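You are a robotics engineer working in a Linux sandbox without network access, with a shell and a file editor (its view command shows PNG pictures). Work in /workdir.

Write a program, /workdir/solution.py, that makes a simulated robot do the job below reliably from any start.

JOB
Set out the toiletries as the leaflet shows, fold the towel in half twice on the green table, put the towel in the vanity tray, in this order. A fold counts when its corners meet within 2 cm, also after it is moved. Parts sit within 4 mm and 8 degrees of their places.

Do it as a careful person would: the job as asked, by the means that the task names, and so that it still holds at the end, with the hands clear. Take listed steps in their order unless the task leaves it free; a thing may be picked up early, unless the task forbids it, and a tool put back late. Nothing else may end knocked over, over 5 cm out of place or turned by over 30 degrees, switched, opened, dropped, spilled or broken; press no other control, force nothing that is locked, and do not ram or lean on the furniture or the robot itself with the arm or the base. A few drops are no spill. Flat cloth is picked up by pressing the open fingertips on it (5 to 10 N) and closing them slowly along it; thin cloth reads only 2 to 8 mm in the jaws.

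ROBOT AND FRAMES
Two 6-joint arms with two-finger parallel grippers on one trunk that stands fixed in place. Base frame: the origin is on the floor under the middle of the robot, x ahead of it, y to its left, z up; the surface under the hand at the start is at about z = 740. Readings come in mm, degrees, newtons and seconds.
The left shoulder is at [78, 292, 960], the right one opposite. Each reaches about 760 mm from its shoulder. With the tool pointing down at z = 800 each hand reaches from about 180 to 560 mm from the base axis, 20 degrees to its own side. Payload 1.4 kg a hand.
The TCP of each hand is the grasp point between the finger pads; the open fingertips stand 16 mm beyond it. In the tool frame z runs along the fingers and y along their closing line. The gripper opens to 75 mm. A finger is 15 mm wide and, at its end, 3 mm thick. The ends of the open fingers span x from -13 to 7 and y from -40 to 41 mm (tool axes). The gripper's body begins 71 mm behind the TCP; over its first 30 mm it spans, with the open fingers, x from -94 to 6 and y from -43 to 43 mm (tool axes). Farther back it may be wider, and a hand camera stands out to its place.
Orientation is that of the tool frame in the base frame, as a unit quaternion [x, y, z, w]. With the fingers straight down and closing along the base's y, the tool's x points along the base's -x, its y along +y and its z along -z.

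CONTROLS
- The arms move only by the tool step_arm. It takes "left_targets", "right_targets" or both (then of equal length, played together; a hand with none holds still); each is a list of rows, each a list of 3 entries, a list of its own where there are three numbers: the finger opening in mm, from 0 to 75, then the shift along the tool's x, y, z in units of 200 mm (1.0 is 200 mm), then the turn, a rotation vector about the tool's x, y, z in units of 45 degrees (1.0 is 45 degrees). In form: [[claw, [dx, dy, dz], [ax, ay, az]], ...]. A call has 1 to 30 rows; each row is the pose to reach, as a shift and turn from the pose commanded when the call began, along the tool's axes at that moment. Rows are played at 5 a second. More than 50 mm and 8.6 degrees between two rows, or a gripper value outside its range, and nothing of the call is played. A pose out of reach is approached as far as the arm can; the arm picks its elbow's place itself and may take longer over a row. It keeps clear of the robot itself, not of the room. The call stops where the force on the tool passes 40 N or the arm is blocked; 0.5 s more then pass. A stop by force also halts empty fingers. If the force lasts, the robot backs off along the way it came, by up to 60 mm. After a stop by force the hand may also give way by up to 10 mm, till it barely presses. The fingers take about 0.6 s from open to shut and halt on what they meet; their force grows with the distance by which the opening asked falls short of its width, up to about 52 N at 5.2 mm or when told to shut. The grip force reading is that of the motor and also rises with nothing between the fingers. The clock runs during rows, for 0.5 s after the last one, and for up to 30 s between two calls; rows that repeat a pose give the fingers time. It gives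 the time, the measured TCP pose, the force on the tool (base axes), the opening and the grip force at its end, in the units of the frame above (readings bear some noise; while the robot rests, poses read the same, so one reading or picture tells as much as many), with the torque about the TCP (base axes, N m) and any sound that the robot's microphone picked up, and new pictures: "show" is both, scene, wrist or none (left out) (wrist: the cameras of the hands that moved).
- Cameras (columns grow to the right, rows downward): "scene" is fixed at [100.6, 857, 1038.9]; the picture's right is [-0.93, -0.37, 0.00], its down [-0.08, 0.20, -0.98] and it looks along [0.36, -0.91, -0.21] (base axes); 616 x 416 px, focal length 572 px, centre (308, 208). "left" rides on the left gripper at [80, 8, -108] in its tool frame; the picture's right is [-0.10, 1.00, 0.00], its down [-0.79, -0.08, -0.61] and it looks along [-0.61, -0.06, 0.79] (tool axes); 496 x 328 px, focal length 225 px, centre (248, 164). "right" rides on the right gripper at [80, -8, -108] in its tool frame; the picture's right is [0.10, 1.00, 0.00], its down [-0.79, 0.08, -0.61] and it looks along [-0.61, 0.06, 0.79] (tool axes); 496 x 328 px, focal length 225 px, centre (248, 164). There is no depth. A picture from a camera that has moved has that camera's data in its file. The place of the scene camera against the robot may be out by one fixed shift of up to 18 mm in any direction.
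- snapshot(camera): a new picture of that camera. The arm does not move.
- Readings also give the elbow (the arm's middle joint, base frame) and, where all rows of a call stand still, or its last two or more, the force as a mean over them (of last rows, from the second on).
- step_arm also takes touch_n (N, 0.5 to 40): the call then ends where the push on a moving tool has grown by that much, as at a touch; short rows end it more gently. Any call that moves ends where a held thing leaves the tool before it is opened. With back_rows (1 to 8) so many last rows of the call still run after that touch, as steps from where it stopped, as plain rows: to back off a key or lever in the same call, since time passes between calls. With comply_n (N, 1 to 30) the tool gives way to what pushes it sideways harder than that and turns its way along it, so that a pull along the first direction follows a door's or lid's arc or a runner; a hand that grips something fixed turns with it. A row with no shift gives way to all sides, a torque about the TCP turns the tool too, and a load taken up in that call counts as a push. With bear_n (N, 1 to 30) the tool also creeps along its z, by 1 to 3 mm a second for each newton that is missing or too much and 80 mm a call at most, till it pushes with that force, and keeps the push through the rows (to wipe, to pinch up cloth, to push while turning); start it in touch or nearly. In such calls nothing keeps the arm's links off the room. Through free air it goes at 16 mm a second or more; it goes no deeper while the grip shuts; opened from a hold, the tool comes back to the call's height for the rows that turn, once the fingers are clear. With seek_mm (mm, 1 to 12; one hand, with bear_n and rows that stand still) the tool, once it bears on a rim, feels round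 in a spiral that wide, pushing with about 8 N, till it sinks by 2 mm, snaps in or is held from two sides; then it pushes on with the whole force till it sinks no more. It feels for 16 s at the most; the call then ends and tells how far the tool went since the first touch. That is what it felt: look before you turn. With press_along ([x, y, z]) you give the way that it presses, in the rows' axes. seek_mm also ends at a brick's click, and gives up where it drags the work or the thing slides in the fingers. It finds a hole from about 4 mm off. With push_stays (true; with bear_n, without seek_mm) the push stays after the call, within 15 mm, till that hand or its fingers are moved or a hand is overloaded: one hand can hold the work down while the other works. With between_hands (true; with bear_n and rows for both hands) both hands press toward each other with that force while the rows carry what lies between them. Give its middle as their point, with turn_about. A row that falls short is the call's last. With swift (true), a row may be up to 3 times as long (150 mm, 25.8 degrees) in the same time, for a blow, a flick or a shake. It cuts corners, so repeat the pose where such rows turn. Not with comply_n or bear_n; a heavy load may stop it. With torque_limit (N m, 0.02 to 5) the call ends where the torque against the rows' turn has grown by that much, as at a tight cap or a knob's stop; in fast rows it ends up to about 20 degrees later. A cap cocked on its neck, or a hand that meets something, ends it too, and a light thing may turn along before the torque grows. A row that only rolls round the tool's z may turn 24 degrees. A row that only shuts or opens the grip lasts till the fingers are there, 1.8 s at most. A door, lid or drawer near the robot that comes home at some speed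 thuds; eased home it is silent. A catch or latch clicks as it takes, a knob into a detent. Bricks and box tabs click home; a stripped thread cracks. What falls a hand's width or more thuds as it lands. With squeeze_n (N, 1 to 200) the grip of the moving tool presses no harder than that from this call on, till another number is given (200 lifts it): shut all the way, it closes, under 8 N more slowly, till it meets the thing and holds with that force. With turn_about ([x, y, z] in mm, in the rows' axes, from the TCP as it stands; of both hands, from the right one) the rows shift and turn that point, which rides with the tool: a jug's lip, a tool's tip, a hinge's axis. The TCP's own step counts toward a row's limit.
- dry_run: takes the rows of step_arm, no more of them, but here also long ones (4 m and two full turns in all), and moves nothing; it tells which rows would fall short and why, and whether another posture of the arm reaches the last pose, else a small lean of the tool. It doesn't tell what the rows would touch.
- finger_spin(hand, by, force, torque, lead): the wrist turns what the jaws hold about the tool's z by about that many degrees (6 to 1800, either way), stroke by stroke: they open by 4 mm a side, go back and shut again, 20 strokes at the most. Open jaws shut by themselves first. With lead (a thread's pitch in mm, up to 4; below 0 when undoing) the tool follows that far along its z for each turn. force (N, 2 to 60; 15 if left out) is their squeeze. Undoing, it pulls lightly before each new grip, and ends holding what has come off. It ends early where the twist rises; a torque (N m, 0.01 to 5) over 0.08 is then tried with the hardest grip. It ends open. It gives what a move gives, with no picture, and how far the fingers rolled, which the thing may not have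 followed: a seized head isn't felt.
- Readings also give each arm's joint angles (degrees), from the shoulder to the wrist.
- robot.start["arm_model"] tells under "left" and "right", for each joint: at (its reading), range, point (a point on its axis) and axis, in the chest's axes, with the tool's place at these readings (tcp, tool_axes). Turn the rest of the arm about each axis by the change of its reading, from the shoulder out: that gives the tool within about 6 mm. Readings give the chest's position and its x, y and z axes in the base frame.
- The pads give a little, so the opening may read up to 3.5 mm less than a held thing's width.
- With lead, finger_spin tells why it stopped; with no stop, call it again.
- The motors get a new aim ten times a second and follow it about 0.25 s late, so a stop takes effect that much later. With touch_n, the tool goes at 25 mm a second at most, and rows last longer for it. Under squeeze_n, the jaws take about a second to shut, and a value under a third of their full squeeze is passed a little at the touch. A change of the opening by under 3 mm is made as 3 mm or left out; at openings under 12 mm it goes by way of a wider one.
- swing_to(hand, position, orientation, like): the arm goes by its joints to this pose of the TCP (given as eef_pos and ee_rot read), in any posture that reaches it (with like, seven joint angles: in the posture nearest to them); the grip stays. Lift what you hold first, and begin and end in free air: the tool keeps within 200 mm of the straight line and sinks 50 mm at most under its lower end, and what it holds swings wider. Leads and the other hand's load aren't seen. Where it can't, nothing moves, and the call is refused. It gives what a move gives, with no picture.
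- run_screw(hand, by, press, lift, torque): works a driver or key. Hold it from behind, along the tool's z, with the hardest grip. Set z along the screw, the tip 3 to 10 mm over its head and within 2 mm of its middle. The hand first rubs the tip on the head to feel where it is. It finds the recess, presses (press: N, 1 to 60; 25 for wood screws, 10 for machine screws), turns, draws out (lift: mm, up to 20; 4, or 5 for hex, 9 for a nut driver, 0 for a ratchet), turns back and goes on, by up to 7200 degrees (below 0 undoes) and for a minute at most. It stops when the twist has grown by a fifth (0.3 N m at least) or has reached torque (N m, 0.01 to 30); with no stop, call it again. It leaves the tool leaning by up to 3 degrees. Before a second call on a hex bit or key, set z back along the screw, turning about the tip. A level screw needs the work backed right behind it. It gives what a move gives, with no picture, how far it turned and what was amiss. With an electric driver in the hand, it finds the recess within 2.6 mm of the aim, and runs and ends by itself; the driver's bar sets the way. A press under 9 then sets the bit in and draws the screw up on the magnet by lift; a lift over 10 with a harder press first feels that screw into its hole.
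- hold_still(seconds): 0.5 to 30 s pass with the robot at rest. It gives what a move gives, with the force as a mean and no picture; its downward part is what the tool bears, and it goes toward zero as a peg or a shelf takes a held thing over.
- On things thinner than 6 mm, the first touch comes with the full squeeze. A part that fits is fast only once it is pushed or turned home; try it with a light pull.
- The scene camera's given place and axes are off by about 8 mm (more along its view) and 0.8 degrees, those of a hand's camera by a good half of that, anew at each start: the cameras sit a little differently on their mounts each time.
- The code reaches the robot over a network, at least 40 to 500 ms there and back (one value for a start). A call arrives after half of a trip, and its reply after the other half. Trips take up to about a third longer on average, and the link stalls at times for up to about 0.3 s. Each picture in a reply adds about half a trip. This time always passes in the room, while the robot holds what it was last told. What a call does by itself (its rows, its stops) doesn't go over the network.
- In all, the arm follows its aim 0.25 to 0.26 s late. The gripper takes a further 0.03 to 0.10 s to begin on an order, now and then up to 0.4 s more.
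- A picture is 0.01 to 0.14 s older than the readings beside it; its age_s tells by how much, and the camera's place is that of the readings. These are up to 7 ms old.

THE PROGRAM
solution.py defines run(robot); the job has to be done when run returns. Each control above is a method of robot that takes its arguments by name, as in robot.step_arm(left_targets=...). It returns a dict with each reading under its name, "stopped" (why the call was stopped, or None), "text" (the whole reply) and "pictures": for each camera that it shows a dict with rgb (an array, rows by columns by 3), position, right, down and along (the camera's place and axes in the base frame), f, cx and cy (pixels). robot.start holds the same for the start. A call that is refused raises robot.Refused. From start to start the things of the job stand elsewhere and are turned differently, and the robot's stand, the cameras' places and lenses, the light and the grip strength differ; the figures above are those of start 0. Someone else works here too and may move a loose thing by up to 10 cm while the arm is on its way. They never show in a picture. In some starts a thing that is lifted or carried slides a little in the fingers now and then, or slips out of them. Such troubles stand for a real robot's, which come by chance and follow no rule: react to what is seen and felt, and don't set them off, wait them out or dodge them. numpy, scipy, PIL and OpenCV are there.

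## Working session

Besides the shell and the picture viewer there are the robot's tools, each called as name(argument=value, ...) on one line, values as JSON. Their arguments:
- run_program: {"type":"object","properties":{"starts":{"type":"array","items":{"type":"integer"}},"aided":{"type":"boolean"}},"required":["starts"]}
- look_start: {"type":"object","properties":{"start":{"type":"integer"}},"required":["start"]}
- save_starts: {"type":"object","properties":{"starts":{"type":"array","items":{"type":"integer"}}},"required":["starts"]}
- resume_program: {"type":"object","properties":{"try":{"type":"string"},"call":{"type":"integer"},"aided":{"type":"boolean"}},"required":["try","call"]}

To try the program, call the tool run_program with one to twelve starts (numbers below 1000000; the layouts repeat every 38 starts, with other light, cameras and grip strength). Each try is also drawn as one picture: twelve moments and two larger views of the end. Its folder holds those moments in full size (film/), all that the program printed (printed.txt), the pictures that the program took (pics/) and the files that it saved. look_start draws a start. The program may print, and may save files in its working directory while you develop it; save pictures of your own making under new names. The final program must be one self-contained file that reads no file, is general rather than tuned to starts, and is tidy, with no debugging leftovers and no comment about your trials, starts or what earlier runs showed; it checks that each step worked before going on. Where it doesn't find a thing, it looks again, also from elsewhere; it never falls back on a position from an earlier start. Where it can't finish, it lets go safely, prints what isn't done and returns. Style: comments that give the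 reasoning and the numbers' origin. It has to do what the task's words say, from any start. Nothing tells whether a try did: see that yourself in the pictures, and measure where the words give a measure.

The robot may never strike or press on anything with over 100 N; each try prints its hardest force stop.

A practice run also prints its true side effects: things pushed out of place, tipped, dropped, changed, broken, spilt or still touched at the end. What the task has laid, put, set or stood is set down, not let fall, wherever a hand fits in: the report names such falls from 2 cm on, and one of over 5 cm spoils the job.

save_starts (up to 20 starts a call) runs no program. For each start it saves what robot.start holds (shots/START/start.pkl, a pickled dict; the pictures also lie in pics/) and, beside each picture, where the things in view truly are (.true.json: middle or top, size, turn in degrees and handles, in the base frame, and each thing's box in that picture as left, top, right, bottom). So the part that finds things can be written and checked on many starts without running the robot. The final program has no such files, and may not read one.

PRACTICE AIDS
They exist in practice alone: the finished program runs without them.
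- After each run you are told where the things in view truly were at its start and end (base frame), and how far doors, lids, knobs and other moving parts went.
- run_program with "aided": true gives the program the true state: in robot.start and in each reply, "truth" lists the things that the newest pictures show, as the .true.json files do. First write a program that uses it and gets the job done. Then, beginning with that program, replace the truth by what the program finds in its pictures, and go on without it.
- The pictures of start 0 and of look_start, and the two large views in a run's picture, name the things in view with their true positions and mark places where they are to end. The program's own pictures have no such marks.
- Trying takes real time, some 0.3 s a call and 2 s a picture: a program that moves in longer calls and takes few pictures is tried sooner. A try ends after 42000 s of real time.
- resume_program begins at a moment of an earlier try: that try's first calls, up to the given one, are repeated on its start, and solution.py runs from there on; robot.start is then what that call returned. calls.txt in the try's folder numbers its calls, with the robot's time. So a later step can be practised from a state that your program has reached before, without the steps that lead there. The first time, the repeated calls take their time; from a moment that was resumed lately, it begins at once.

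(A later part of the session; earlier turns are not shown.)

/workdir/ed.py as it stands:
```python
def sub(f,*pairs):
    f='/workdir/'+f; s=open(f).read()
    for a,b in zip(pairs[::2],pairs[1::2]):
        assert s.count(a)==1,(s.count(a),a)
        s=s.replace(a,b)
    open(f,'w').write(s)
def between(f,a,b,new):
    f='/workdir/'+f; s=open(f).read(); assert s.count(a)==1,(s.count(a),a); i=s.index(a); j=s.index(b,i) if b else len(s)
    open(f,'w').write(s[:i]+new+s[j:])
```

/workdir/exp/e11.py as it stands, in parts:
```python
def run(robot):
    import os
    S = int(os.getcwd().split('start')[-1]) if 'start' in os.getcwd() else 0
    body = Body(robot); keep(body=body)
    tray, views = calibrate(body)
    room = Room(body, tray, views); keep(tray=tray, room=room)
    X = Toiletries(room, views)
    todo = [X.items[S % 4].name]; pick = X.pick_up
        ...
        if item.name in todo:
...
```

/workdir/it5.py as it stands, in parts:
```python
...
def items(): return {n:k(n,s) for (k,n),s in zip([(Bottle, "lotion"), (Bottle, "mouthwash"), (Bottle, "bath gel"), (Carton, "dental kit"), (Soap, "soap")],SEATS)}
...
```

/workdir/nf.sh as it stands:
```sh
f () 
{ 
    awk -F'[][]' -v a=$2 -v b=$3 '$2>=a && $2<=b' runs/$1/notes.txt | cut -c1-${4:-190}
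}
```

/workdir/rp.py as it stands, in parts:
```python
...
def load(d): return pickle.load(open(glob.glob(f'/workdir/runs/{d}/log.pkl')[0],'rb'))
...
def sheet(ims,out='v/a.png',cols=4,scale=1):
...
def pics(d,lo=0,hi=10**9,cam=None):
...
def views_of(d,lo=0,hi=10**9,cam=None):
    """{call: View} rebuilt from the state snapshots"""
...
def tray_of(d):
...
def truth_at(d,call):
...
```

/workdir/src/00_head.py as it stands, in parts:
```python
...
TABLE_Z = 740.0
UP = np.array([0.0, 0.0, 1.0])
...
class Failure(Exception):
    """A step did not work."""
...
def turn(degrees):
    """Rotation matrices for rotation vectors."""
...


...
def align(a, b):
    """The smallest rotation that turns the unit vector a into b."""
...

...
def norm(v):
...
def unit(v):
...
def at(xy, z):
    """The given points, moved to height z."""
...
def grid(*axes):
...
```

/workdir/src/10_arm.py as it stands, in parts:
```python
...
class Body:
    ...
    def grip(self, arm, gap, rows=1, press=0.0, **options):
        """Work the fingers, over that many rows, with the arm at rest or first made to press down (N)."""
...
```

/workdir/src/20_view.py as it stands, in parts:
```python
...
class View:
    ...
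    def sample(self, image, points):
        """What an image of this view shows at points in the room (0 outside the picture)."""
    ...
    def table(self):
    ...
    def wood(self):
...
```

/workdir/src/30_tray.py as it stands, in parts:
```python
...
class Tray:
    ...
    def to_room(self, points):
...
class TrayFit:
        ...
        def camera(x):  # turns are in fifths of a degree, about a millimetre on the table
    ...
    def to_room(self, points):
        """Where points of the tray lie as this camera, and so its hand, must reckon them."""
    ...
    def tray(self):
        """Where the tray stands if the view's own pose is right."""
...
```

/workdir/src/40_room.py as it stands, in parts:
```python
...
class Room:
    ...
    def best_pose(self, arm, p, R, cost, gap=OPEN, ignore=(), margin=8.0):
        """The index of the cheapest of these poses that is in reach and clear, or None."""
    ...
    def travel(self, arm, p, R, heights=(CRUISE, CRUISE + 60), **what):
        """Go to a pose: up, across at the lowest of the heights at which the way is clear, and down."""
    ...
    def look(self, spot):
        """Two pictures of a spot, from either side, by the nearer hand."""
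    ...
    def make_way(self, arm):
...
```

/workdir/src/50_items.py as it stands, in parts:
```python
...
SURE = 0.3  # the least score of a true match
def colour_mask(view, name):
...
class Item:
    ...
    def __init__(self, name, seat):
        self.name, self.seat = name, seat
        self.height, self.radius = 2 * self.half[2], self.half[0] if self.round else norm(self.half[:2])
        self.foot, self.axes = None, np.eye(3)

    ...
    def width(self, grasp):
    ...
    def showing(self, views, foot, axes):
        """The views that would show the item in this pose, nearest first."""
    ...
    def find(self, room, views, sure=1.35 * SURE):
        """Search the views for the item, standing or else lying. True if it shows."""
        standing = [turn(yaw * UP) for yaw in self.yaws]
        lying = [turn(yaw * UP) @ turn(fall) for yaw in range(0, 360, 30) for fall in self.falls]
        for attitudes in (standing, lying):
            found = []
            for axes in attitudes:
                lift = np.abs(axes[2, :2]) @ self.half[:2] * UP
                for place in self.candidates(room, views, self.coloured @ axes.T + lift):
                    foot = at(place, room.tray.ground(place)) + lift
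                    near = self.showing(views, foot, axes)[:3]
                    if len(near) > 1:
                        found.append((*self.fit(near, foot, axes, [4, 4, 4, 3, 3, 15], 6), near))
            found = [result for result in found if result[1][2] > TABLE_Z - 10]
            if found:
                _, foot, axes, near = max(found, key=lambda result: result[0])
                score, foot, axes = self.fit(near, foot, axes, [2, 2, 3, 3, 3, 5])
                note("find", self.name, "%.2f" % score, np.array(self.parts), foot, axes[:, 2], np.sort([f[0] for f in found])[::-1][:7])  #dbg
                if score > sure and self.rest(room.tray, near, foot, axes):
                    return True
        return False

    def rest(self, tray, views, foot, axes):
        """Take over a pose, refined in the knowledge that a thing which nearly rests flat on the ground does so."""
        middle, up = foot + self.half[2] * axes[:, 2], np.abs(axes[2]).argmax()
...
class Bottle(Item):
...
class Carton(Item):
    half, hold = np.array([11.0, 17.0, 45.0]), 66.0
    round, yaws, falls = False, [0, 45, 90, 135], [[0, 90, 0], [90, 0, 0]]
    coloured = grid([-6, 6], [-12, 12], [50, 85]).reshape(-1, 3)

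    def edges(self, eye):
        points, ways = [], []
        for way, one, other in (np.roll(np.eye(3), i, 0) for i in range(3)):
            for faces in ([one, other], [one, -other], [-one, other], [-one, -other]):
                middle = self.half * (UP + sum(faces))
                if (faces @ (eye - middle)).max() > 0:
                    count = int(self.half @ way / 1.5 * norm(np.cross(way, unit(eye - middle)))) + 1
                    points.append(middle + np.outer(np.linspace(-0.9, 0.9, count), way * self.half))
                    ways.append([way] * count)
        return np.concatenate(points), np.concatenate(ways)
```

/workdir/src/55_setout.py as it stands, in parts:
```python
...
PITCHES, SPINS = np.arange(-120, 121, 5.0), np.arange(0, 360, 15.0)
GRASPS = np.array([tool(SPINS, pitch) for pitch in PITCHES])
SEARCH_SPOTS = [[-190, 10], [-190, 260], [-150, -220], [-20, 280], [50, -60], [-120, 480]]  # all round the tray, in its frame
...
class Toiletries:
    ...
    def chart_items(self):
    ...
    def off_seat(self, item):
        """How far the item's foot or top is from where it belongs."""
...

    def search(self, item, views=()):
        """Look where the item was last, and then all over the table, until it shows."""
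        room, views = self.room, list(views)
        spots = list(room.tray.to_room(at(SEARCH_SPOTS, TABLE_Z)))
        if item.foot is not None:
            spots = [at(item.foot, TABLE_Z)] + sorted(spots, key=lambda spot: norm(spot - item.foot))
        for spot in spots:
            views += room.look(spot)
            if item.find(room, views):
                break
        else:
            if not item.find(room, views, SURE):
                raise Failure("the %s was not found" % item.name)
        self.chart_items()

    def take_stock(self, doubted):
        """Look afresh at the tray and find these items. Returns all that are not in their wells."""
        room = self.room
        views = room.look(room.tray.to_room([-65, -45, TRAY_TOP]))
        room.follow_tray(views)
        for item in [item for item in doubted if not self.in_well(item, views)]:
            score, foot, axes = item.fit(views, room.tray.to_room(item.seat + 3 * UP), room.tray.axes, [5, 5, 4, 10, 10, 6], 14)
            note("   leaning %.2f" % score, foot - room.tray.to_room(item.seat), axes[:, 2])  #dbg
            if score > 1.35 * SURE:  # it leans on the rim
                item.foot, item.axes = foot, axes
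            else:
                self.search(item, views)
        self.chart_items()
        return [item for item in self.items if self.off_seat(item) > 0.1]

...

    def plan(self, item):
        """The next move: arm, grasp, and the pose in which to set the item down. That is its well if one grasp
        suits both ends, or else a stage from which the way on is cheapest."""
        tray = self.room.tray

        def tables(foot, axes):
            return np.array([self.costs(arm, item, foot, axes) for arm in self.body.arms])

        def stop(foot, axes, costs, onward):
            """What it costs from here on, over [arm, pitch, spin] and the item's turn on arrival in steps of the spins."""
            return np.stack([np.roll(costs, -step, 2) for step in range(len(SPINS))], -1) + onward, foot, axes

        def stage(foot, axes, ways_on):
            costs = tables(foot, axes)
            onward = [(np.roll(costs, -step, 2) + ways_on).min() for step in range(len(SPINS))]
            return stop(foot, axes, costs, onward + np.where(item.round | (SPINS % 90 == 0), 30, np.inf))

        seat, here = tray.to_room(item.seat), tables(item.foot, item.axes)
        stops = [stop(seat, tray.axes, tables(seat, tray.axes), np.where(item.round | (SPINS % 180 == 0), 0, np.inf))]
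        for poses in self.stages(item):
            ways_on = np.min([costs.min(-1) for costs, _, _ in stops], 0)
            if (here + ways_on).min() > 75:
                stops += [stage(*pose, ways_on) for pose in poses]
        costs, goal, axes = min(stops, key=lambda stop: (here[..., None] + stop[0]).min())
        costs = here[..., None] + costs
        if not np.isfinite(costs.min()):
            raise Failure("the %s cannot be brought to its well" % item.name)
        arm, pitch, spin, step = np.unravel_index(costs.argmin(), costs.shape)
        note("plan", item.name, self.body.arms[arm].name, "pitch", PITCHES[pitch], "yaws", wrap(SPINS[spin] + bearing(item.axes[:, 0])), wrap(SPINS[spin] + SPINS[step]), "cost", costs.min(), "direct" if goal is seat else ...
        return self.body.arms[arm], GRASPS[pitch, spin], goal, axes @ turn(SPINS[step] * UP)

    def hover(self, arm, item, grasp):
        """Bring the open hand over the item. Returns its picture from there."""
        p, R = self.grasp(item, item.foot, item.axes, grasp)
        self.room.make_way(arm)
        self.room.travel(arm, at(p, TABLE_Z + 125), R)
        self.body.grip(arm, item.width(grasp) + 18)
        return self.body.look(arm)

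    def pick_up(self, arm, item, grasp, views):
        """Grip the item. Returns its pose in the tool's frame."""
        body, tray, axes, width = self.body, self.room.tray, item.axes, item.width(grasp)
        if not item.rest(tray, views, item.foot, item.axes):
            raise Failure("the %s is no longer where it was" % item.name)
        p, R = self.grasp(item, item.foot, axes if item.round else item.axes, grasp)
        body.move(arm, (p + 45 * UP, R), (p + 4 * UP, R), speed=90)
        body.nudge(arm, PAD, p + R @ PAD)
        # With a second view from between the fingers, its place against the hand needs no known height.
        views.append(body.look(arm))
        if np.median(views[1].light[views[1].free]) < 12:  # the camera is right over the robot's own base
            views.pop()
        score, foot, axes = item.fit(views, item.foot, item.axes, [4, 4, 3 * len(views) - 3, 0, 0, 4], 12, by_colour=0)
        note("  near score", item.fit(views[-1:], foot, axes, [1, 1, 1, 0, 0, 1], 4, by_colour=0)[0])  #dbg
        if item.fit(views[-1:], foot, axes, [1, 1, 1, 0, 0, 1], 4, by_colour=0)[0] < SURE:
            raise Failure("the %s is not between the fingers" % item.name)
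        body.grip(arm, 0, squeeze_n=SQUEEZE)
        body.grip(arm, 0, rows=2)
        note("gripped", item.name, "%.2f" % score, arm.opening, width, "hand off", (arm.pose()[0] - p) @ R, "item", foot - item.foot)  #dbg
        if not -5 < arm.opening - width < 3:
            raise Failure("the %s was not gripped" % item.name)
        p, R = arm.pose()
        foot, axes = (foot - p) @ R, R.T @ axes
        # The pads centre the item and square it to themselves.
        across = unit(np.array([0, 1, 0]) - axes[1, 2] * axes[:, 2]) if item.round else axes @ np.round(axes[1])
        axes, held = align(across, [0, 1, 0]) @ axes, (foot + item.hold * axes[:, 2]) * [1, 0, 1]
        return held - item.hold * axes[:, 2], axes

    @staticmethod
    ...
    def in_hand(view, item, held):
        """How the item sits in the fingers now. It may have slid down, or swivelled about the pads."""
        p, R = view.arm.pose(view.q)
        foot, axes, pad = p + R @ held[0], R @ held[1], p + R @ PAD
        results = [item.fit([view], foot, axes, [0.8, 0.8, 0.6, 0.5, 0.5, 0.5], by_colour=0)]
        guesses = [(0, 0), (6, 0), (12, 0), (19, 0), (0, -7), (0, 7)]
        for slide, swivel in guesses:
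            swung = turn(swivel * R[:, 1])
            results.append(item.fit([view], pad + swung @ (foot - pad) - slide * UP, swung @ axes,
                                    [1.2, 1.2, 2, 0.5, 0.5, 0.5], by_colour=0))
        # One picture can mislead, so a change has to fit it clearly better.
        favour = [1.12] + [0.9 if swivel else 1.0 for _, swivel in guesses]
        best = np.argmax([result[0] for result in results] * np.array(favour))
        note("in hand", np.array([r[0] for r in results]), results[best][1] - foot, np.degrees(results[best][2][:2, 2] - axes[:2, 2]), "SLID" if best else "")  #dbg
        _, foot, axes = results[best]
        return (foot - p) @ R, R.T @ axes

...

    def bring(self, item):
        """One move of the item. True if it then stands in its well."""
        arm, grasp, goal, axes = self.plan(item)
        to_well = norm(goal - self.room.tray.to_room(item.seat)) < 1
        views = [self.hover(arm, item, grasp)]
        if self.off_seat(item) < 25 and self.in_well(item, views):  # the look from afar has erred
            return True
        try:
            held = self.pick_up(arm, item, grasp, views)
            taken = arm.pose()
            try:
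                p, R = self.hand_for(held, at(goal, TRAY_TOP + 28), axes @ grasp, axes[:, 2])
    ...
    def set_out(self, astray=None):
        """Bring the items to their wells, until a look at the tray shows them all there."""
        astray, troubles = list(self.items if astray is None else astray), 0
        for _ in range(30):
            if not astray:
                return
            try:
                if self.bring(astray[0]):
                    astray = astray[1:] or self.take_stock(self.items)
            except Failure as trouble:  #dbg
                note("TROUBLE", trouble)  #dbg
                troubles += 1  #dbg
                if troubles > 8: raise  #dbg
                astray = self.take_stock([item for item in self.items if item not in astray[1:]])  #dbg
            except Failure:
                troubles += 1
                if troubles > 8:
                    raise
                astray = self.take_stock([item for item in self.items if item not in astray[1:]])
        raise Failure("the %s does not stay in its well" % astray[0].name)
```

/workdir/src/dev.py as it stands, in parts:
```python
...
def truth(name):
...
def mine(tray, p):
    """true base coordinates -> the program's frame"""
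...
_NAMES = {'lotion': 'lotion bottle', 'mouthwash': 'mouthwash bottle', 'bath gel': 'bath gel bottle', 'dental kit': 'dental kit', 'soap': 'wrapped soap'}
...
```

```bash
cd /workdir && python3 - <<'E'
from ed import *
f='src/55_setout.py'
between(f,'    def search(self','    def take_stock','''    def search(self, item, views=()):
        """Look where the item was last or seemed to be, and then all over the table, until it shows."""
        room, views, done = self.room, list(views), []
        spots = list(room.tray.to_room(at(SEARCH_SPOTS, TABLE_Z)))
        if item.foot is not None:
            spots = [at(item.foot, TABLE_Z)] + sorted(spots, key=lambda spot: norm(spot - item.foot))
        while spots:
            fresh = item.hunch is not None and all(norm(item.hunch - spot) > 50 for spot in done)
            done.append(item.hunch if fresh else spots.pop(0))
            views += room.look(done[-1])
            if item.find(room, views):
                break
        else:
            if not item.find(room, views, SURE):
                raise Failure("the %s was not found" % item.name)
        self.chart_items()

''')
sub(f,'''    def plan(self, item):
        """The next move: arm, grasp, and the pose in which to set the item down. That is its well if one grasp
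        suits both ends, or else a stage from which the way on is cheapest."""''','''    def plan(self, item, away_from=None):
        """The next move: item, arm, grasp, and the pose in which to set it down. That is its well if one grasp
        suits both ends, or else the stage from which the way on is cheapest. None if there is no way."""''',
'''        stops = [stop(seat, tray.axes, tables(seat, tray.axes), np.where(item.round | (SPINS % 180 == 0), 0, np.inf))]
''','''        stops = [stop(seat, tray.axes, tables(seat, tray.axes) + only_every(90), only_every(180))]
''',
'''onward + np.where(item.round | (SPINS % 90 == 0), 30, np.inf))
''','''onward + only_every(90) + 30)

        def only_every(degrees):
            return np.where(item.round | (SPINS % degrees == 0), 0, np.inf)
''',
'''            if (here + ways_on).min() > 75:
                stops += [stage(*pose, ways_on) for pose in poses]
        costs, goal, axes = min(stops, key=lambda stop: (here[..., None] + stop[0]).min())
        costs = here[..., None] + costs
        if not np.isfinite(costs.min()):
            raise Failure("the %s cannot be brought to its well" % item.name)
''','''            if away_from or (here + ways_on).min() > 75:
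                stops += [stage(*pose, ways_on) for pose in poses]
        stops = [(here[..., None] + costs + (np.inf if away_from and norm(goal - away_from.foot) < 130 else 0)
                  + (500 if away_from and goal is seat else 0), goal, axes) for costs, goal, axes in stops]
        costs, goal, axes = min(stops, key=lambda stop: stop[0].min())
        if costs.min() >= 500:
            return None
''',
'''        return self.body.arms[arm], GRASPS''','''        return item, self.body.arms[arm], GRASPS''')
between(f,'    def hover(self','    def pick_up','''    def hover(self, arm, item, grasp):
        """Bring the open hand over the item, drawn back or tilted as far as needed to see all of it, and look."""
        p, R = self.grasp(item, item.foot, item.axes, grasp)
        back, tilt = grid([0, 30, 60, 90], [0, 10, 20, 30, 40]).reshape(-1, 2).T
        p, R = at(p, TABLE_Z + 125) + np.outer(back, unit(at(R[:, 0], 0.0))), R @ turn(np.outer(tilt, [0, 1, 0]))
        eye, axes = arm.camera(p, R)
        ends = np.array([((item.foot + end * item.axes[:, 2] - eye)[:, None] @ axes)[:, 0] for end in (0, item.height)])
        cut_off = ((ends[..., 1] - item.radius) / ends[..., 2]).min(0) < -0.68  # the picture's upper edge
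        self.room.make_way(arm)
        best = self.room.best_pose(arm, p, R, back + 4 * tilt + 500 * cut_off, item.width(grasp) + 18, margin=4.0) or 0
        self.room.travel(arm, p[best], R[best])
        self.body.grip(arm, item.width(grasp) + 18)
        return self.body.look(arm)

''')
sub(f,'''        body.move(arm, (p + 45 * UP, R), (p + 4 * UP, R), speed=90)''','''        body.move(arm, (p + 55 * UP, R), (p + 4 * UP, R), speed=90)''',
'''        foot, axes = (foot - p) @ R, R.T @ axes
        # The pads centre the item and square it to themselves.
        across = unit(np.array([0, 1, 0]) - axes[1, 2] * axes[:, 2]) if item.round else axes @ np.round(axes[1])
        axes, held = align(across, [0, 1, 0]) @ axes, (foot + item.hold * axes[:, 2]) * [1, 0, 1]
        return held - item.hold * axes[:, 2], axes
''','''        foot, axes = (foot - p) @ R, R.T @ axes
        held = (foot + item.hold * axes[:, 2]) * [1, 0, 1]  # the pads centre the item and bring its axis into their plane
        axes = align(axes[:, 2], unit(axes[:, 2] * [1, 0, 1])) @ axes
        return held - item.hold * axes[:, 2], axes
''',
'''        guesses = [(0, 0), (6, 0), (12, 0), (19, 0), (0, -7), (0, 7)]
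''','''        guesses = [(0, 0), (6, 0), (12, 0), (19, 0), (0, -7), (0, 7)]
        if results[0][0] < 1.2 * SURE:
            guesses += [(0, side * swivel) for side in (-1, 1) for swivel in range(14, 50, 7)]
''',
'''    def bring(self, item):
        """One move of the item. True if it then stands in its well."""
        arm, grasp, goal, axes = self.plan(item)
''','''    def next_move(self, item):
        """A move of the item or, if it has fallen against others, of one of those."""
        others = [other for other in self.items if self.off_seat(other) > 25 and 0 < norm(other.foot - item.foot) < 130]
        move = self.plan(item)
        for other in sorted(others, key=lambda other: norm(other.foot - item.foot - item.hold * item.axes[:, 2])):
            move = move or self.plan(other, away_from=item)
        if not move:
            raise Failure("the %s cannot be brought to its well" % item.name)
        return move

    def bring(self, item, arm, grasp, goal, axes):
        """Make a move. True if the item then stands in its well."""
''','''self.bring(astray[0])''','''self.bring(*self.next_move(astray[0]))''')
sub('src/50_items.py','45.0]), 66.0','45.0]), 58.0',
'''        self.foot, self.axes = None, np.eye(3)''','''        self.foot, self.axes, self.hunch = None, np.eye(3), None''',
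'''        for attitudes in (standing, lying):
            found = []''','''        self.hunch = None
        for attitudes in (standing, lying):
            found = []''',
'''                    near = self.showing(views, foot, axes)[:3]
''','''                    near = self.showing(views, foot, axes)[:3]
                    self.hunch = place if self.hunch is None else self.hunch
''',
'''                    return True
        return False

    def rest''','''                    return True
                self.hunch = at(foot, TABLE_Z) if score > 0.8 * SURE else self.hunch
        return False

    def rest''')
E
sed -i 's/\(arm,g,goal,axes=X.plan(it)\)/_,arm,g,goal,axes=X.next_move(it)/' pl0.py pl2.py; python3 pl0.py 1 21 23 3 2 19 && python3 build.py exp/e11.py
```

```text
1 [ 620. -125.] r55(36) r45(34) r35(21) r25(16) r45(30) 1s
21 [ 570. -175.] r45(27) r30(20) r20(13) r10(12) r15(9) 1s
23 [ 470. -175.] r20(13) r10(10) r0(0) r0(1) r15(9) 1s
3 [ 570. -175.] r45(27) r30(20) r40(24) r10(7) r15(9) 1s
2 [ 420. -175.] r10(6) r15(9) r15(9) r0(3) r0(56) 1s
19 [597.04 208.96] l-10(95)>l55(56) l55(34) l50(30) r60(80) l45(28) 3s
```

run_program(starts=[2,4,8,12,23,29,34,7], aided=true)

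```text
start 2: the program ran to its end; ended at 458 s after 283 calls; force stops 0; side effects: none; picture: runs/023_start2/film.png
truly, at the start (base frame, mm): lotion bottle middle [329.0, -387.0, 779.0], turned 47.0 degrees; mouthwash bottle middle [305.0, 117.0, 779.0], turned 123.0 degrees; bath gel bottle middle [391.0, 57.0, 779.0], turned -28.0 degrees; dental kit middle [236.0, -207.0, 785.0], turned 74.0 degrees; wrapped soap middle [214.0, -274.0, 750.0], turned -172.0 degrees; towel middle [309.0, 242.0, 759.0], its own corners [[315.0, 272.0, 743.0], [362.0, 170.0, 744.0], [271.0, 117.0, 743.0], [235.0, 356.0, 743.0]], 32% lying open; green table top [530.0, 120.0, 740.0], turned -90.0 degrees; vanity tray top [420.0, -141.0, 746.0], turned -90.0 degrees; vanity tray middle [420.0, -175.0, 752.0], turned -90.0 degrees; leaflet middle [695.0, -27.0, 873.0], turned -86.0 degrees
truly, at the end (base frame, mm): lotion bottle middle [531.0, -279.0, 787.0], turned 64.0 degrees; mouthwash bottle middle [479.0, -278.0, 787.0], turned 65.0 degrees; bath gel bottle middle [430.0, -279.0, 787.0], turned 22.0 degrees; dental kit middle [381.0, -279.0, 793.0], turned 91.0 degrees; wrapped soap middle [319.0, -279.0, 768.0], turned -148.0 degrees; towel middle [309.0, 242.0, 759.0], its own corners [[315.0, 272.0, 743.0], [362.0, 170.0, 744.0], [271.0, 117.0, 743.0], [235.0, 356.0, 743.0]], 32% lying open; green table top [530.0, 120.0, 740.0], turned -90.0 degrees; vanity tray top [420.0, -141.0, 746.0], turned -90.0 degrees; vanity tray middle [420.0, -175.0, 752.0], turned -90.0 degrees

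start 4: the program ran to its end; ended at 366 s after 266 calls; force stops 0; side effects: none; picture: runs/023_start4/film.png
truly, at the start (base frame, mm): lotion bottle middle [428.0, -17.0, 779.0], turned 111.0 degrees; mouthwash bottle middle [376.0, -220.0, 779.0], turned -85.0 degrees; bath gel bottle middle [363.0, -148.0, 779.0], turned -58.0 degrees; dental kit middle [375.0, 35.0, 785.0], turned 71.0 degrees; wrapped soap middle [450.0, -449.0, 750.0], turned -15.0 degrees; towel middle [557.0, 177.0, 761.0], its own corners [[560.0, 204.0, 742.0], [613.0, 96.0, 744.0], [534.0, 76.0, 773.0], [476.0, 278.0, 743.0]], 28% lying open; green table top [680.0, 70.0, 740.0], turned -90.0 degrees; vanity tray top [570.0, -191.0, 746.0], turned -90.0 degrees; vanity tray middle [570.0, -225.0, 752.0], turned -90.0 degrees
truly, at the end (base frame, mm): lotion bottle middle [681.0, -328.0, 787.0], turned 93.0 degrees; mouthwash bottle middle [629.0, -328.0, 787.0], turned -106.0 degrees; bath gel bottle middle [581.0, -329.0, 787.0], turned -83.0 degrees; dental kit middle [529.0, -329.0, 793.0], turned 90.0 degrees; wrapped soap middle [471.0, -329.0, 768.0], turned 12.0 degrees; towel middle [557.0, 177.0, 761.0], its own corners [[560.0, 204.0, 742.0], [613.0, 96.0, 744.0], [534.0, 76.0, 773.0], [476.0, 278.0, 743.0]], 28% lying open; green table top [680.0, 70.0, 740.0], turned -90.0 degrees; vanity tray top [570.0, -191.0, 746.0], turned -90.0 degrees; vanity tray middle [570.0, -225.0, 752.0], turned -90.0 degrees

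start 8: the program ran to its end; ended at 464 s after 275 calls; force stops 0; side effects: none; picture: runs/023_start8/film.png
truly, at the start (base frame, mm): lotion bottle middle [355.0, 163.0, 779.0], turned -175.0 degrees; mouthwash bottle middle [454.0, -271.0, 779.0], turned 134.0 degrees; bath gel bottle middle [281.0, 43.0, 779.0], turned -135.0 degrees; dental kit middle [293.0, 140.0, 785.0], turned -155.0 degrees; wrapped soap middle [267.0, -69.0, 750.0], turned -138.0 degrees; towel middle [401.0, 327.0, 762.0], its own corners [[397.0, 363.0, 743.0], [496.0, 282.0, 743.0], [444.0, 231.0, 761.0], [295.0, 384.0, 743.0]], 29% lying open; green table top [580.0, 220.0, 740.0], turned -90.0 degrees; vanity tray top [470.0, -41.0, 746.0], turned -90.0 degrees; vanity tray middle [470.0, -75.0, 752.0], turned -90.0 degrees
truly, at the end (base frame, mm): lotion bottle middle [392.0, -93.0, 761.0], turned -47.0 degrees; mouthwash bottle middle [454.0, -271.0, 779.0], turned 134.0 degrees; bath gel bottle middle [281.0, 43.0, 779.0], turned -135.0 degrees; dental kit middle [288.0, 140.0, 785.0], turned -156.0 degrees; wrapped soap middle [267.0, -69.0, 750.0], turned -138.0 degrees; towel middle [401.0, 327.0, 762.0], its own corners [[397.0, 363.0, 743.0], [496.0, 282.0, 743.0], [444.0, 231.0, 761.0], [295.0, 384.0, 743.0]], 29% lying open; green table top [580.0, 220.0, 740.0], turned -90.0 degrees; vanity tray top [470.0, -41.0, 746.0], turned -90.0 degrees; vanity tray middle [470.0, -75.0, 752.0], turned -90.0 degrees
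    held = self.pick_up(arm, item, grasp, views)
  File "solution.py", line 1664, in clumsy
    held = pick(arm, item, grasp, views)
  File "solution.py", line 1282, in pick_up
    raise Failure("the %s is no longer where it was" % item.name)
<run_path>.Failure: the lotion is no longer where it was

start 12: the program ran to its end; ended at 405 s after 275 calls; force stops 0; side effects: none; picture: runs/023_start12/film.png
truly, at the start (base frame, mm): lotion bottle middle [290.0, 30.0, 779.0], turned -125.0 degrees; mouthwash bottle middle [487.0, 19.0, 779.0], turned 154.0 degrees; bath gel bottle middle [298.0, -378.0, 779.0], turned -109.0 degrees; dental kit middle [380.0, -458.0, 785.0], turned -127.0 degrees; wrapped soap middle [368.0, -540.0, 750.0], turned -67.0 degrees; towel middle [415.0, 198.0, 761.0], its own corners [[430.0, 236.0, 743.0], [464.0, 119.0, 744.0], [377.0, 79.0, 743.0], [354.0, 315.0, 743.0]], 31% lying open; green table top [580.0, 20.0, 740.0], turned -90.0 degrees; vanity tray top [470.0, -241.0, 746.0], turned -90.0 degrees; vanity tray middle [470.0, -275.0, 752.0], turned -90.0 degrees
truly, at the end (base frame, mm): lotion bottle middle [579.0, -378.0, 787.0], turned -135.0 degrees; mouthwash bottle middle [529.0, -379.0, 787.0], turned 100.0 degrees; bath gel bottle middle [480.0, -378.0, 787.0], turned -90.0 degrees; dental kit middle [431.0, -379.0, 793.0], turned -90.0 degrees; wrapped soap middle [370.0, -379.0, 768.0], turned -56.0 degrees; towel middle [415.0, 198.0, 761.0], its own corners [[430.0, 236.0, 743.0], [464.0, 119.0, 744.0], [377.0, 79.0, 743.0], [354.0, 315.0, 743.0]], 31% lying open; green table top [580.0, 20.0, 740.0], turned -90.0 degrees; vanity tray top [470.0, -241.0, 746.0], turned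 -90.0 degrees; vanity tray middle [470.0, -275.0, 752.0], turned -90.0 degrees

start 23: the program ran to its end; ended at 633 s after 429 calls; force stops 0; side effects: none; picture: runs/023_start23/film.png
truly, at the start (base frame, mm): lotion bottle middle [308.0, 37.0, 779.0], turned 128.0 degrees; mouthwash bottle middle [266.0, -391.0, 779.0], turned 173.0 degrees; bath gel bottle middle [288.0, -279.0, 779.0], turned 34.0 degrees; dental kit middle [292.0, -184.0, 785.0], turned 89.0 degrees; wrapped soap middle [342.0, -373.0, 750.0], turned -21.0 degrees; towel middle [373.0, 190.0, 763.0], its own corners [[360.0, 222.0, 743.0], [464.0, 166.0, 744.0], [421.0, 100.0, 769.0], [254.0, 226.0, 743.0]], 28% lying open; green table top [580.0, 120.0, 740.0], turned -90.0 degrees; vanity tray top [470.0, -141.0, 746.0], turned -90.0 degrees; vanity tray middle [470.0, -175.0, 752.0], turned -90.0 degrees
truly, at the end (base frame, mm): lotion bottle middle [579.0, -279.0, 787.0], turned 74.0 degrees; mouthwash bottle middle [530.0, -278.0, 787.0], turned -126.0 degrees; bath gel bottle middle [480.0, -279.0, 787.0], turned 26.0 degrees; dental kit middle [430.0, -278.0, 793.0], turned -90.0 degrees; wrapped soap middle [371.0, -277.0, 768.0], turned 8.0 degrees; towel middle [373.0, 190.0, 763.0], its own corners [[360.0, 222.0, 743.0], [464.0, 166.0, 744.0], [421.0, 100.0, 769.0], [254.0, 226.0, 743.0]], 28% lying open; green table top [580.0, 120.0, 740.0], turned -90.0 degrees; vanity tray top [470.0, -141.0, 746.0], turned -90.0 degrees; vanity tray middle [470.0, -175.0, 752.0], turned -90.0 degrees

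start 29: the program ran to its end; ended at 464 s after 322 calls; force stops 0; side effects: none; picture: runs/023_start29/film.png
truly, at the start (base frame, mm): lotion bottle middle [370.0, 47.0, 779.0], turned 150.0 degrees; mouthwash bottle middle [390.0, -257.0, 779.0], turned 131.0 degrees; bath gel bottle middle [385.0, -203.0, 779.0], turned 78.0 degrees; dental kit middle [461.0, -386.0, 785.0], turned -49.0 degrees; wrapped soap middle [557.0, -380.0, 750.0], turned -123.0 degrees; towel middle [537.0, 222.0, 762.0], its own corners [[537.0, 257.0, 743.0], [613.0, 154.0, 743.0], [539.0, 118.0, 769.0], [440.0, 296.0, 743.0]], 29% lying open; green table top [680.0, 120.0, 740.0], turned -90.0 degrees; vanity tray top [570.0, -141.0, 746.0], turned -90.0 degrees; vanity tray middle [570.0, -175.0, 752.0], turned -90.0 degrees
truly, at the end (base frame, mm): lotion bottle middle [680.0, -278.0, 787.0], turned 99.0 degrees; mouthwash bottle middle [631.0, -279.0, 787.0], turned 46.0 degrees; bath gel bottle middle [579.0, -278.0, 787.0], turned 64.0 degrees; dental kit middle [531.0, -279.0, 793.0], turned -90.0 degrees; wrapped soap middle [471.0, -279.0, 768.0], turned -113.0 degrees; towel middle [537.0, 222.0, 762.0], its own corners [[537.0, 257.0, 743.0], [613.0, 154.0, 743.0], [539.0, 118.0, 769.0], [440.0, 296.0, 743.0]], 29% lying open; green table top [680.0, 120.0, 740.0], turned -90.0 degrees; vanity tray top [570.0, -141.0, 746.0], turned -90.0 degrees; vanity tray middle [570.0, -175.0, 752.0], turned -90.0 degrees

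start 34: the program ran to its end; ended at 518 s after 378 calls; force stops 0; side effects: none; picture: runs/023_start34/film.png
truly, at the start (base frame, mm): lotion bottle middle [498.0, 31.0, 779.0], turned -170.0 degrees; mouthwash bottle middle [346.0, 171.0, 779.0], turned -61.0 degrees; bath gel bottle middle [416.0, 131.0, 779.0], turned 146.0 degrees; dental kit middle [448.0, 84.0, 785.0], turned 20.0 degrees; wrapped soap middle [630.0, -22.0, 750.0], turned -7.0 degrees; towel middle [227.0, 544.0, 760.0], its own corners [[207.0, 569.0, 743.0], [317.0, 527.0, 743.0], [287.0, 434.0, 745.0], [108.0, 564.0, 743.0]], 31% lying open; green table top [431.0, 530.0, 740.0], turned -45.0 degrees; vanity tray top [538.0, 268.0, 746.0], turned -45.0 degrees; vanity tray middle [562.0, 244.0, 752.0], turned -45.0 degrees; leaflet middle [693.0, 540.0, 873.0], turned -50.0 degrees
truly, at the end (base frame, mm): lotion bottle middle [714.0, 249.0, 787.0], turned 157.0 degrees; mouthwash bottle middle [679.0, 213.0, 787.0], turned -10.0 degrees; bath gel bottle middle [644.0, 180.0, 787.0], turned 162.0 degrees; dental kit middle [609.0, 143.0, 793.0], turned 135.0 degrees; wrapped soap middle [565.0, 102.0, 768.0], turned 13.0 degrees; towel middle [228.0, 544.0, 759.0], its own corners [[207.0, 569.0, 743.0], [314.0, 533.0, 744.0], [286.0, 432.0, 743.0], [108.0, 564.0, 743.0]], 31% lying open; green table top [431.0, 530.0, 740.0], turned -45.0 degrees; vanity tray top [539.0, 268.0, 746.0], turned -45.0 degrees

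start 7: the program ran to its end; ended at 300 s after 128 calls; force stops 0; side effects: none; picture: runs/023_start7/film.png
truly, at the start (base frame, mm): lotion bottle middle [452.0, 135.0, 779.0], turned -22.0 degrees; mouthwash bottle middle [364.0, -148.0, 779.0], turned 84.0 degrees; bath gel bottle middle [369.0, -233.0, 779.0], turned 98.0 degrees; dental kit middle [385.0, -371.0, 785.0], turned 83.0 degrees; wrapped soap middle [443.0, 44.0, 750.0], turned -172.0 degrees; towel middle [533.0, 317.0, 760.0], its own corners [[525.0, 355.0, 743.0], [621.0, 281.0, 744.0], [591.0, 218.0, 752.0], [421.0, 371.0, 743.0]], 32% lying open; green table top [680.0, 120.0, 740.0], turned -90.0 degrees; vanity tray top [570.0, -141.0, 746.0], turned -90.0 degrees; vanity tray middle [570.0, -175.0, 752.0], turned -90.0 degrees
truly, at the end (base frame, mm): lotion bottle middle [452.0, 135.0, 779.0], turned -22.0 degrees; mouthwash bottle middle [364.0, -148.0, 779.0], turned 84.0 degrees; bath gel bottle middle [369.0, -233.0, 779.0], turned 98.0 degrees; dental kit middle [385.0, -371.0, 785.0], turned 83.0 degrees; wrapped soap middle [443.0, 44.0, 750.0], turned -172.0 degrees; towel middle [533.0, 317.0, 760.0], its own corners [[525.0, 355.0, 743.0], [621.0, 281.0, 744.0], [591.0, 218.0, 752.0], [421.0, 371.0, 743.0]], 32% lying open; green table top [680.0, 120.0, 740.0], turned -90.0 degrees; vanity tray top [570.0, -141.0, 746.0], turned -90.0 degrees; vanity tray middle [570.0, -175.0, 752.0], turned -90.0 degrees
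e "solution.py", line 1661, in run
    X = Toiletries(room, views)
  File "solution.py", line 1127, in __init__
    self.search(item)
    ~~~~~~~~~~~^^^^^^
  File "solution.py", line 1153, in search
    raise Failure("the %s was not found" % item.name)
<run_path>.Failure: the bath gel was not found
```

```bash
cd /workdir && source nf.sh; grep "bath" runs/023_start7/notes.txt | cut -c1-130 | head -8; grep -E "plan|TROUBLE|rest lot|gripped" runs/023_start8/notes.txt | cut -c1-130 | head -24; echo;  grep -E "plan dent|TROUBLE|gripped dent" runs/023_start23/notes.txt | cut -c1-130; python3 - <<'E'
from rp import *
d='023_start7'; V=views_of(d,60,80); tray=tray_of(d); truth_at(d,80); P=mine(tray,truth('bath gel bottle')['centre'])
for i,v in V.items():
    pts=at(P,740.)+Bottle.coloured
    print(i,v.sample(v.red,pts),v.sample(v.blue,pts),v.sample(v.light,pts).round(), v.sample(colour_mask(v,'bath gel'),pts).mean().round(2), 'wood',np.median(v.red[v.wood()]).round(2),np.median(v.blue[v.wood()]).round(2),v.arm.white)
sheet(pics(d,60,80)[:4],cols=4,scale=.62)
E
```

```text
[63] find bath gel 0.35 [0.54 0.5 ] [ 374.9 -231.   740.1] [-0.02  0.01  1.  ] [0.36]
[63] find bath gel 0.22 [0.29 0.67] [ 433.4 -202.4  783.6] [-0.9  -0.42  0.11] [0.27 0.22 0.22 0.21 0.21 0.21 0.2 ]
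[72] find bath gel 0.31 [0.47 0.53] [ 376.1 -231.5  732.6] [-0.04  0.08  1.  ] [0.26]
[72] find bath gel 0.19 [0.34 0.39] [431.6 -80.7 748.1] [0.7  0.71 0.03] [0.28 0.25 0.24 0.24 0.24 0.23 0.22]
[78] find bath gel 0.27 [0.41 0.51] [ 375.6 -228.7  734.4] [-0.05 -0.05  1.  ] [0.31]
[78] find bath gel 0.26 [0.39 0.52] [ 519.5 -270.9  758.2] [ 0.99 -0.    0.13] [0.29 0.29 0.24 0.23 0.23 0.23 0.23]
[84] find bath gel 0.27 [0.41 0.51] [ 375.6 -228.7  734.4] [-0.05 -0.05  1.  ] [0.31 0.2  0.11]
[84] find bath gel 0.21 [0.34 0.45] [ 755.6 -246.1  749.3] [-0.87  0.49  0.12] [0.29 0.29 0.27 0.26 0.26 0.26 0.25]
[60] rest lotion 0.51 [0.52 0.96] [363.2 167.7 740.3] off truth [0.3 1.9 0.3 0.  0. ]
[60] plan lotion right pitch 25.00 yaws 40.43 15.00 cost 26.68 direct 
[65] rest lotion 0.44 [0.48 0.87] [364.4 169.8 740.6] off truth [1.4 3.9 0.6 0.  0. ]
[71] gripped lotion 0.57 29.10 30.00 hand off [ 2.99 -0.1   3.56] item [-2.38 -2.    4.04]
[76] TROUBLE dropped on purpose
[93] rest lotion 0.55 [0.59 0.89] [410.  141.1 754.9] off truth [-1.   0.7 -0.1  0.  90. ]
[93] plan lotion right pitch -75.00 yaws -167.08 -180.00 cost 130.56 [-51.1  11.2 761. ] [-0.74 -0.68 -0.  ]
[98] rest lotion 0.48 [0.58 0.74] [411.1 141.5 755.5] off truth [-0.2  1.4  0.5  0.  90. ]
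[104] gripped lotion 0.52 29.10 30.00 hand off [ 0.23 -0.26  0.01] item [-0.94 -0.66  2.7 ]
[118] rest lotion 0.43 [0.56 0.67] [428.6 -62.4 760.9] off truth [-1.2  0.8 -0.1  0.  90. ]
[118] plan lotion right pitch -40.00 yaws -166.33 120.00 cost 75.08 direct 
[123] rest lotion 0.28 [0.51 0.36] [432.9 -60.  761. ] off truth [ 2.9  3.3 -0.   0.  90. ]
[126] TROUBLE the lotion is no longer where it was
[141] rest lotion 0.57 [0.6  0.94] [427.9 -63.8 761. ] off truth [-1.4 -1.3  0.   0.  90. ]
[141] plan lotion right pitch -40.00 yaws -107.78 120.00 cost 75.16 direct 
[146] rest lotion 0.29 [0.49 0.42] [432.5 -59.5 761. ] off truth [ 2.6  3.8  0.   0.  90. ]
[149] TROUBLE the lotion is no longer where it was
[163] rest lotion 0.50 [0.56 0.86] [428.3 -63.7 761.1] off truth [-1.1 -1.   0.1  0.  90. ]
[163] plan lotion right pitch -40.00 yaws 158.91 120.00 cost 75.14 direct 
[167] rest lotion 0.28 [0.49 0.39] [432.8 -60.5 761. ] off truth [ 2.9  2.7  0.   0.  90. ]
[170] TROUBLE the lotion is no longer where it was
[184] rest lotion 0.49 [0.55 0.85] [428.4 -64.1 760.9] off truth [-1.  -1.4 -0.1  0.  90. ]
[184] plan lotion right pitch -40.00 yaws -176.86 120.00 cost 75.13 direct 
[188] rest lotion 0.28 [0.53 0.33] [431.6 -61.2 761.2] off truth [ 2.   1.8  0.2  0.  90. ]

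[149] plan dental kit right pitch 0.00 yaws -1.74 0.00 cost 1.74 direct 
[160] gripped dental kit 0.70 33.40 34.00 hand off [-0.02 -0.48  1.36] item [ 0.   -0.03 -0.29]
[165] TROUBLE dropped on purpose
[179] plan dental kit right pitch -105.00 yaws -85.10 -180.00 cost 124.58 [-47.3  15.9 757. ] [-0.73 -0.69  0.  ]
[189] gripped dental kit 0.63 33.40 34.00 hand off [ 2.26 -0.99  0.7 ] item [0.13 1.28 0.87]
[203] plan dental kit right pitch -45.00 yaws -39.95 90.00 cost 78.22 [-80. -15. 746.] 
[214] gripped dental kit 0.55 33.40 34.00 hand off [ 2.57  2.49 -0.44] item [-0.45  0.52 -0.45]
[231] TROUBLE the right arm did not get to its goal
[245] plan dental kit right pitch 90.00 yaws -12.05 0.00 cost 141.95 [-79.  30. 757.] [-0.02 -1.    0.  ]
[255] gripped dental kit 0.67 33.40 34.00 hand off [1.12 0.06 1.89] item [-0.59  0.3  -0.1 ]
[269] plan dental kit right pitch -45.00 yaws 32.98 90.00 cost 87.53 [-80. -15. 746.] 
[281] gripped dental kit 0.49 33.40 34.00 hand off [1.31 1.49 1.72] item [ 0.14  0.37 -0.92]
[292] TROUBLE the dental kit is not where it was put
[306] plan dental kit right pitch -90.00 yaws 115.90 90.00 cost 119.61 [-39.5   4.6 763. ] [-0.9  -0.44  0.  ]
[316] gripped dental kit 0.39 21.40 22.00 hand off [ 2.21  0.04 -5.12] item [ 0.67 -1.72 -8.97]
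[328] plan dental kit right pitch -45.00 yaws 26.57 90.00 cost 67.65 [-80. -15. 746.] 
[339] gripped dental kit 0.50 21.40 22.00 hand off [ 2.49  0.59 -0.78] item [ 1.03  0.55 -0.21]
[352] plan dental kit right pitch 0.00 yaws 0.02 0.00 cost 0.77 direct 
[362] gripped dental kit 0.71 33.40 34.00 hand off [-1.03 -0.34  1.15] item [ 0.7   0.1  -1.52]
60 [0. 0. 0. 0. 0. 0. 0. 0.] [0. 0. 0. 0. 0. 0. 0. 0.] [0. 0. 0. 0. 0. 0. 0. 0.] 0.0 wood 0.39 -0.19 [-0.19 -0.17]
63 [0.61 0.63 0.63 0.65 0.64 0.58 0.66 0.67] [-0.85 -0.45 -0.43 -0.51 -0.57 -0.39 -0.58 -0.63] [ 49. 162. 160. 180.  71. 169. 176. 170.] 0.25 wood 0.49 -0.32 [-0.27 -0.17]
69 [0.73 0.58 0.59 0.61 0.72 0.61 0.63 0.62] [-0.94 -0.29 -0.33 -0.38 -0.69 -0.43 -0.43 -0.43] [ 46. 202. 201. 194. 104. 122. 190. 187.] 0.24 wood 0.48 -0.28 [-0.27 -0.17]
72 [0.65 0.69 0.63 0.68 0.72 0.72 0.7  0.72] [-0.44 -0.58 -0.5  -0.5  -0.73 -0.75 -0.6  -0.67] [ 83. 134.  67. 130. 137. 140. 131. 129.] 0.53 wood 0.5 -0.33 [-0.27 -0.17]
75 [0.64 0.64 0.6  0.6  0.71 0.67 0.65 0.65] [-0.37 -0.37 -0.31 -0.33 -0.56 -0.47 -0.44 -0.44] [136. 137. 176. 179. 107. 105. 150. 152.] 0.06 wood 0.48 -0.29 [-0.27 -0.17]
78 [0.68 0.71 0.72 0.68 0.71 0.71 0.74 0.67] [-0.65 -0.8  -0.93 -0.64 -0.78 -0.86 -0.84 -0.66] [137. 150.  76. 142. 151. 149. 113. 157.] 0.9 wood 0.51 -0.35 [-0.27 -0.17]
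```

View /workdir/v/a.png

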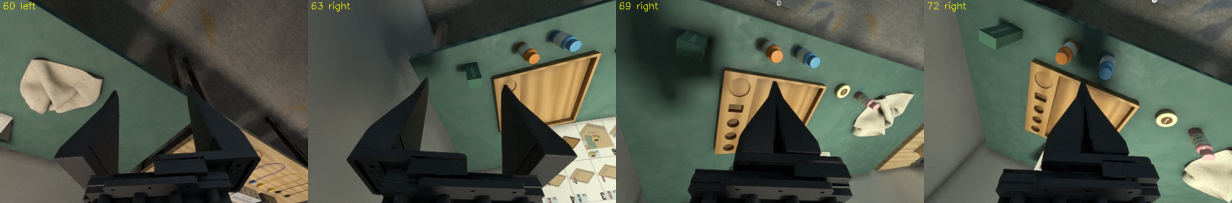

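```bash
cd /workdir && cat > col3.py <<'E'
from rp import *
import rp,os
D={}; seen=set()
kinds=[(Bottle, "lotion"), (Bottle, "mouthwash"), (Bottle, "bath gel"), (Carton, "dental kit"), (Soap, "soap")]
rng=np.random.default_rng(0)
for d in sorted(os.listdir('runs'))[::-1]:
    if d[:3]<'016' or d[4:] in seen or not os.path.exists(f'runs/{d}/state.pkl'): continue
    try: V=views_of(d,8,64); tray=tray_of(d); truth_at(d,64)
    except Exception as e: continue
    if not V: continue
    seen.add(d[4:])
    for i,v in V.items():
        tl=np.median(v.light[v.table()])
        def add(n,pts):
            ok=v.sample(v.free,pts)>.99
            D.setdefault(n,[]).append(np.c_[v.sample(v.red,pts),v.sample(v.blue,pts),np.log(v.sample(v.light,pts)/tl+1e-3)][ok])
        for k,n in kinds:
            t=truth(rp._NAMES[n])
            if t: add(n,at(mine(tray,t['centre']),740.)+k.coloured*[.7,.7,1] if k is not Soap else at(mine(tray,t['centre']),740.)+k.coloured)
        add('wood',tray.to_room(at(rng.uniform(-135,135,(30,2)),755.)))
        add('table',tray.to_room(at(rng.uniform(-130,130,(5,2))+[-100,720],740.)))
        t=truth('towel')
        if t: add('towel',mine(tray,t['centre'])+rng.uniform(-30,30,(5,3))*[1,1,0])
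D={k:np.concatenate(v) for k,v in D.items()}; pickle.dump(D,open('col3.pkl','wb')); print(len(seen))
E
python3 col3.py; cat > col4.py <<'E'
from rp import *
D=pickle.load(open('col3.pkl','rb'))
C={'wood':(120,70,20),'table':(100,160,120),'towel':(200,200,200),'lotion':(255,120,200),'mouthwash':(60,140,255),'bath gel':(255,60,0),'dental kit':(0,255,0),'soap':(255,255,0)}
A=np.zeros((600,1400,3),np.uint8)
for g in np.arange(-1,1.01,.2):
    cv2.line(A,(int(250+g*400),0),(int(250+g*400),600),(40,40,40)); cv2.line(A,(0,int(200-g*400)),(650,int(200-g*400)),(40,40,40)); cv2.line(A,(int(950+g*400),0),(int(950+g*400),600),(40,40,40))
    cv2.putText(A,'%.1f'%g,(int(250+g*400),595),0,.35,(255,255,255)); cv2.putText(A,'%.1f'%g,(0,int(200-g*400)),0,.35,(255,255,255)); cv2.putText(A,'%.1f'%g,(int(950+g*400),595),0,.35,(255,255,255))
for g in (-2,-1,0,1): cv2.line(A,(700,int(200-g*150)),(1400,int(200-g*150)),(60,60,60))
for k,c in C.items():
    for r,b,l in D[k]:
        cv2.circle(A,(int(250+r*400),int(200-b*400)),0,c); cv2.circle(A,(int(950+r*400),int(200-l*150)),0,c)
sheet([A],cols=1)
E
python3 col4.py
```

```text
37
```

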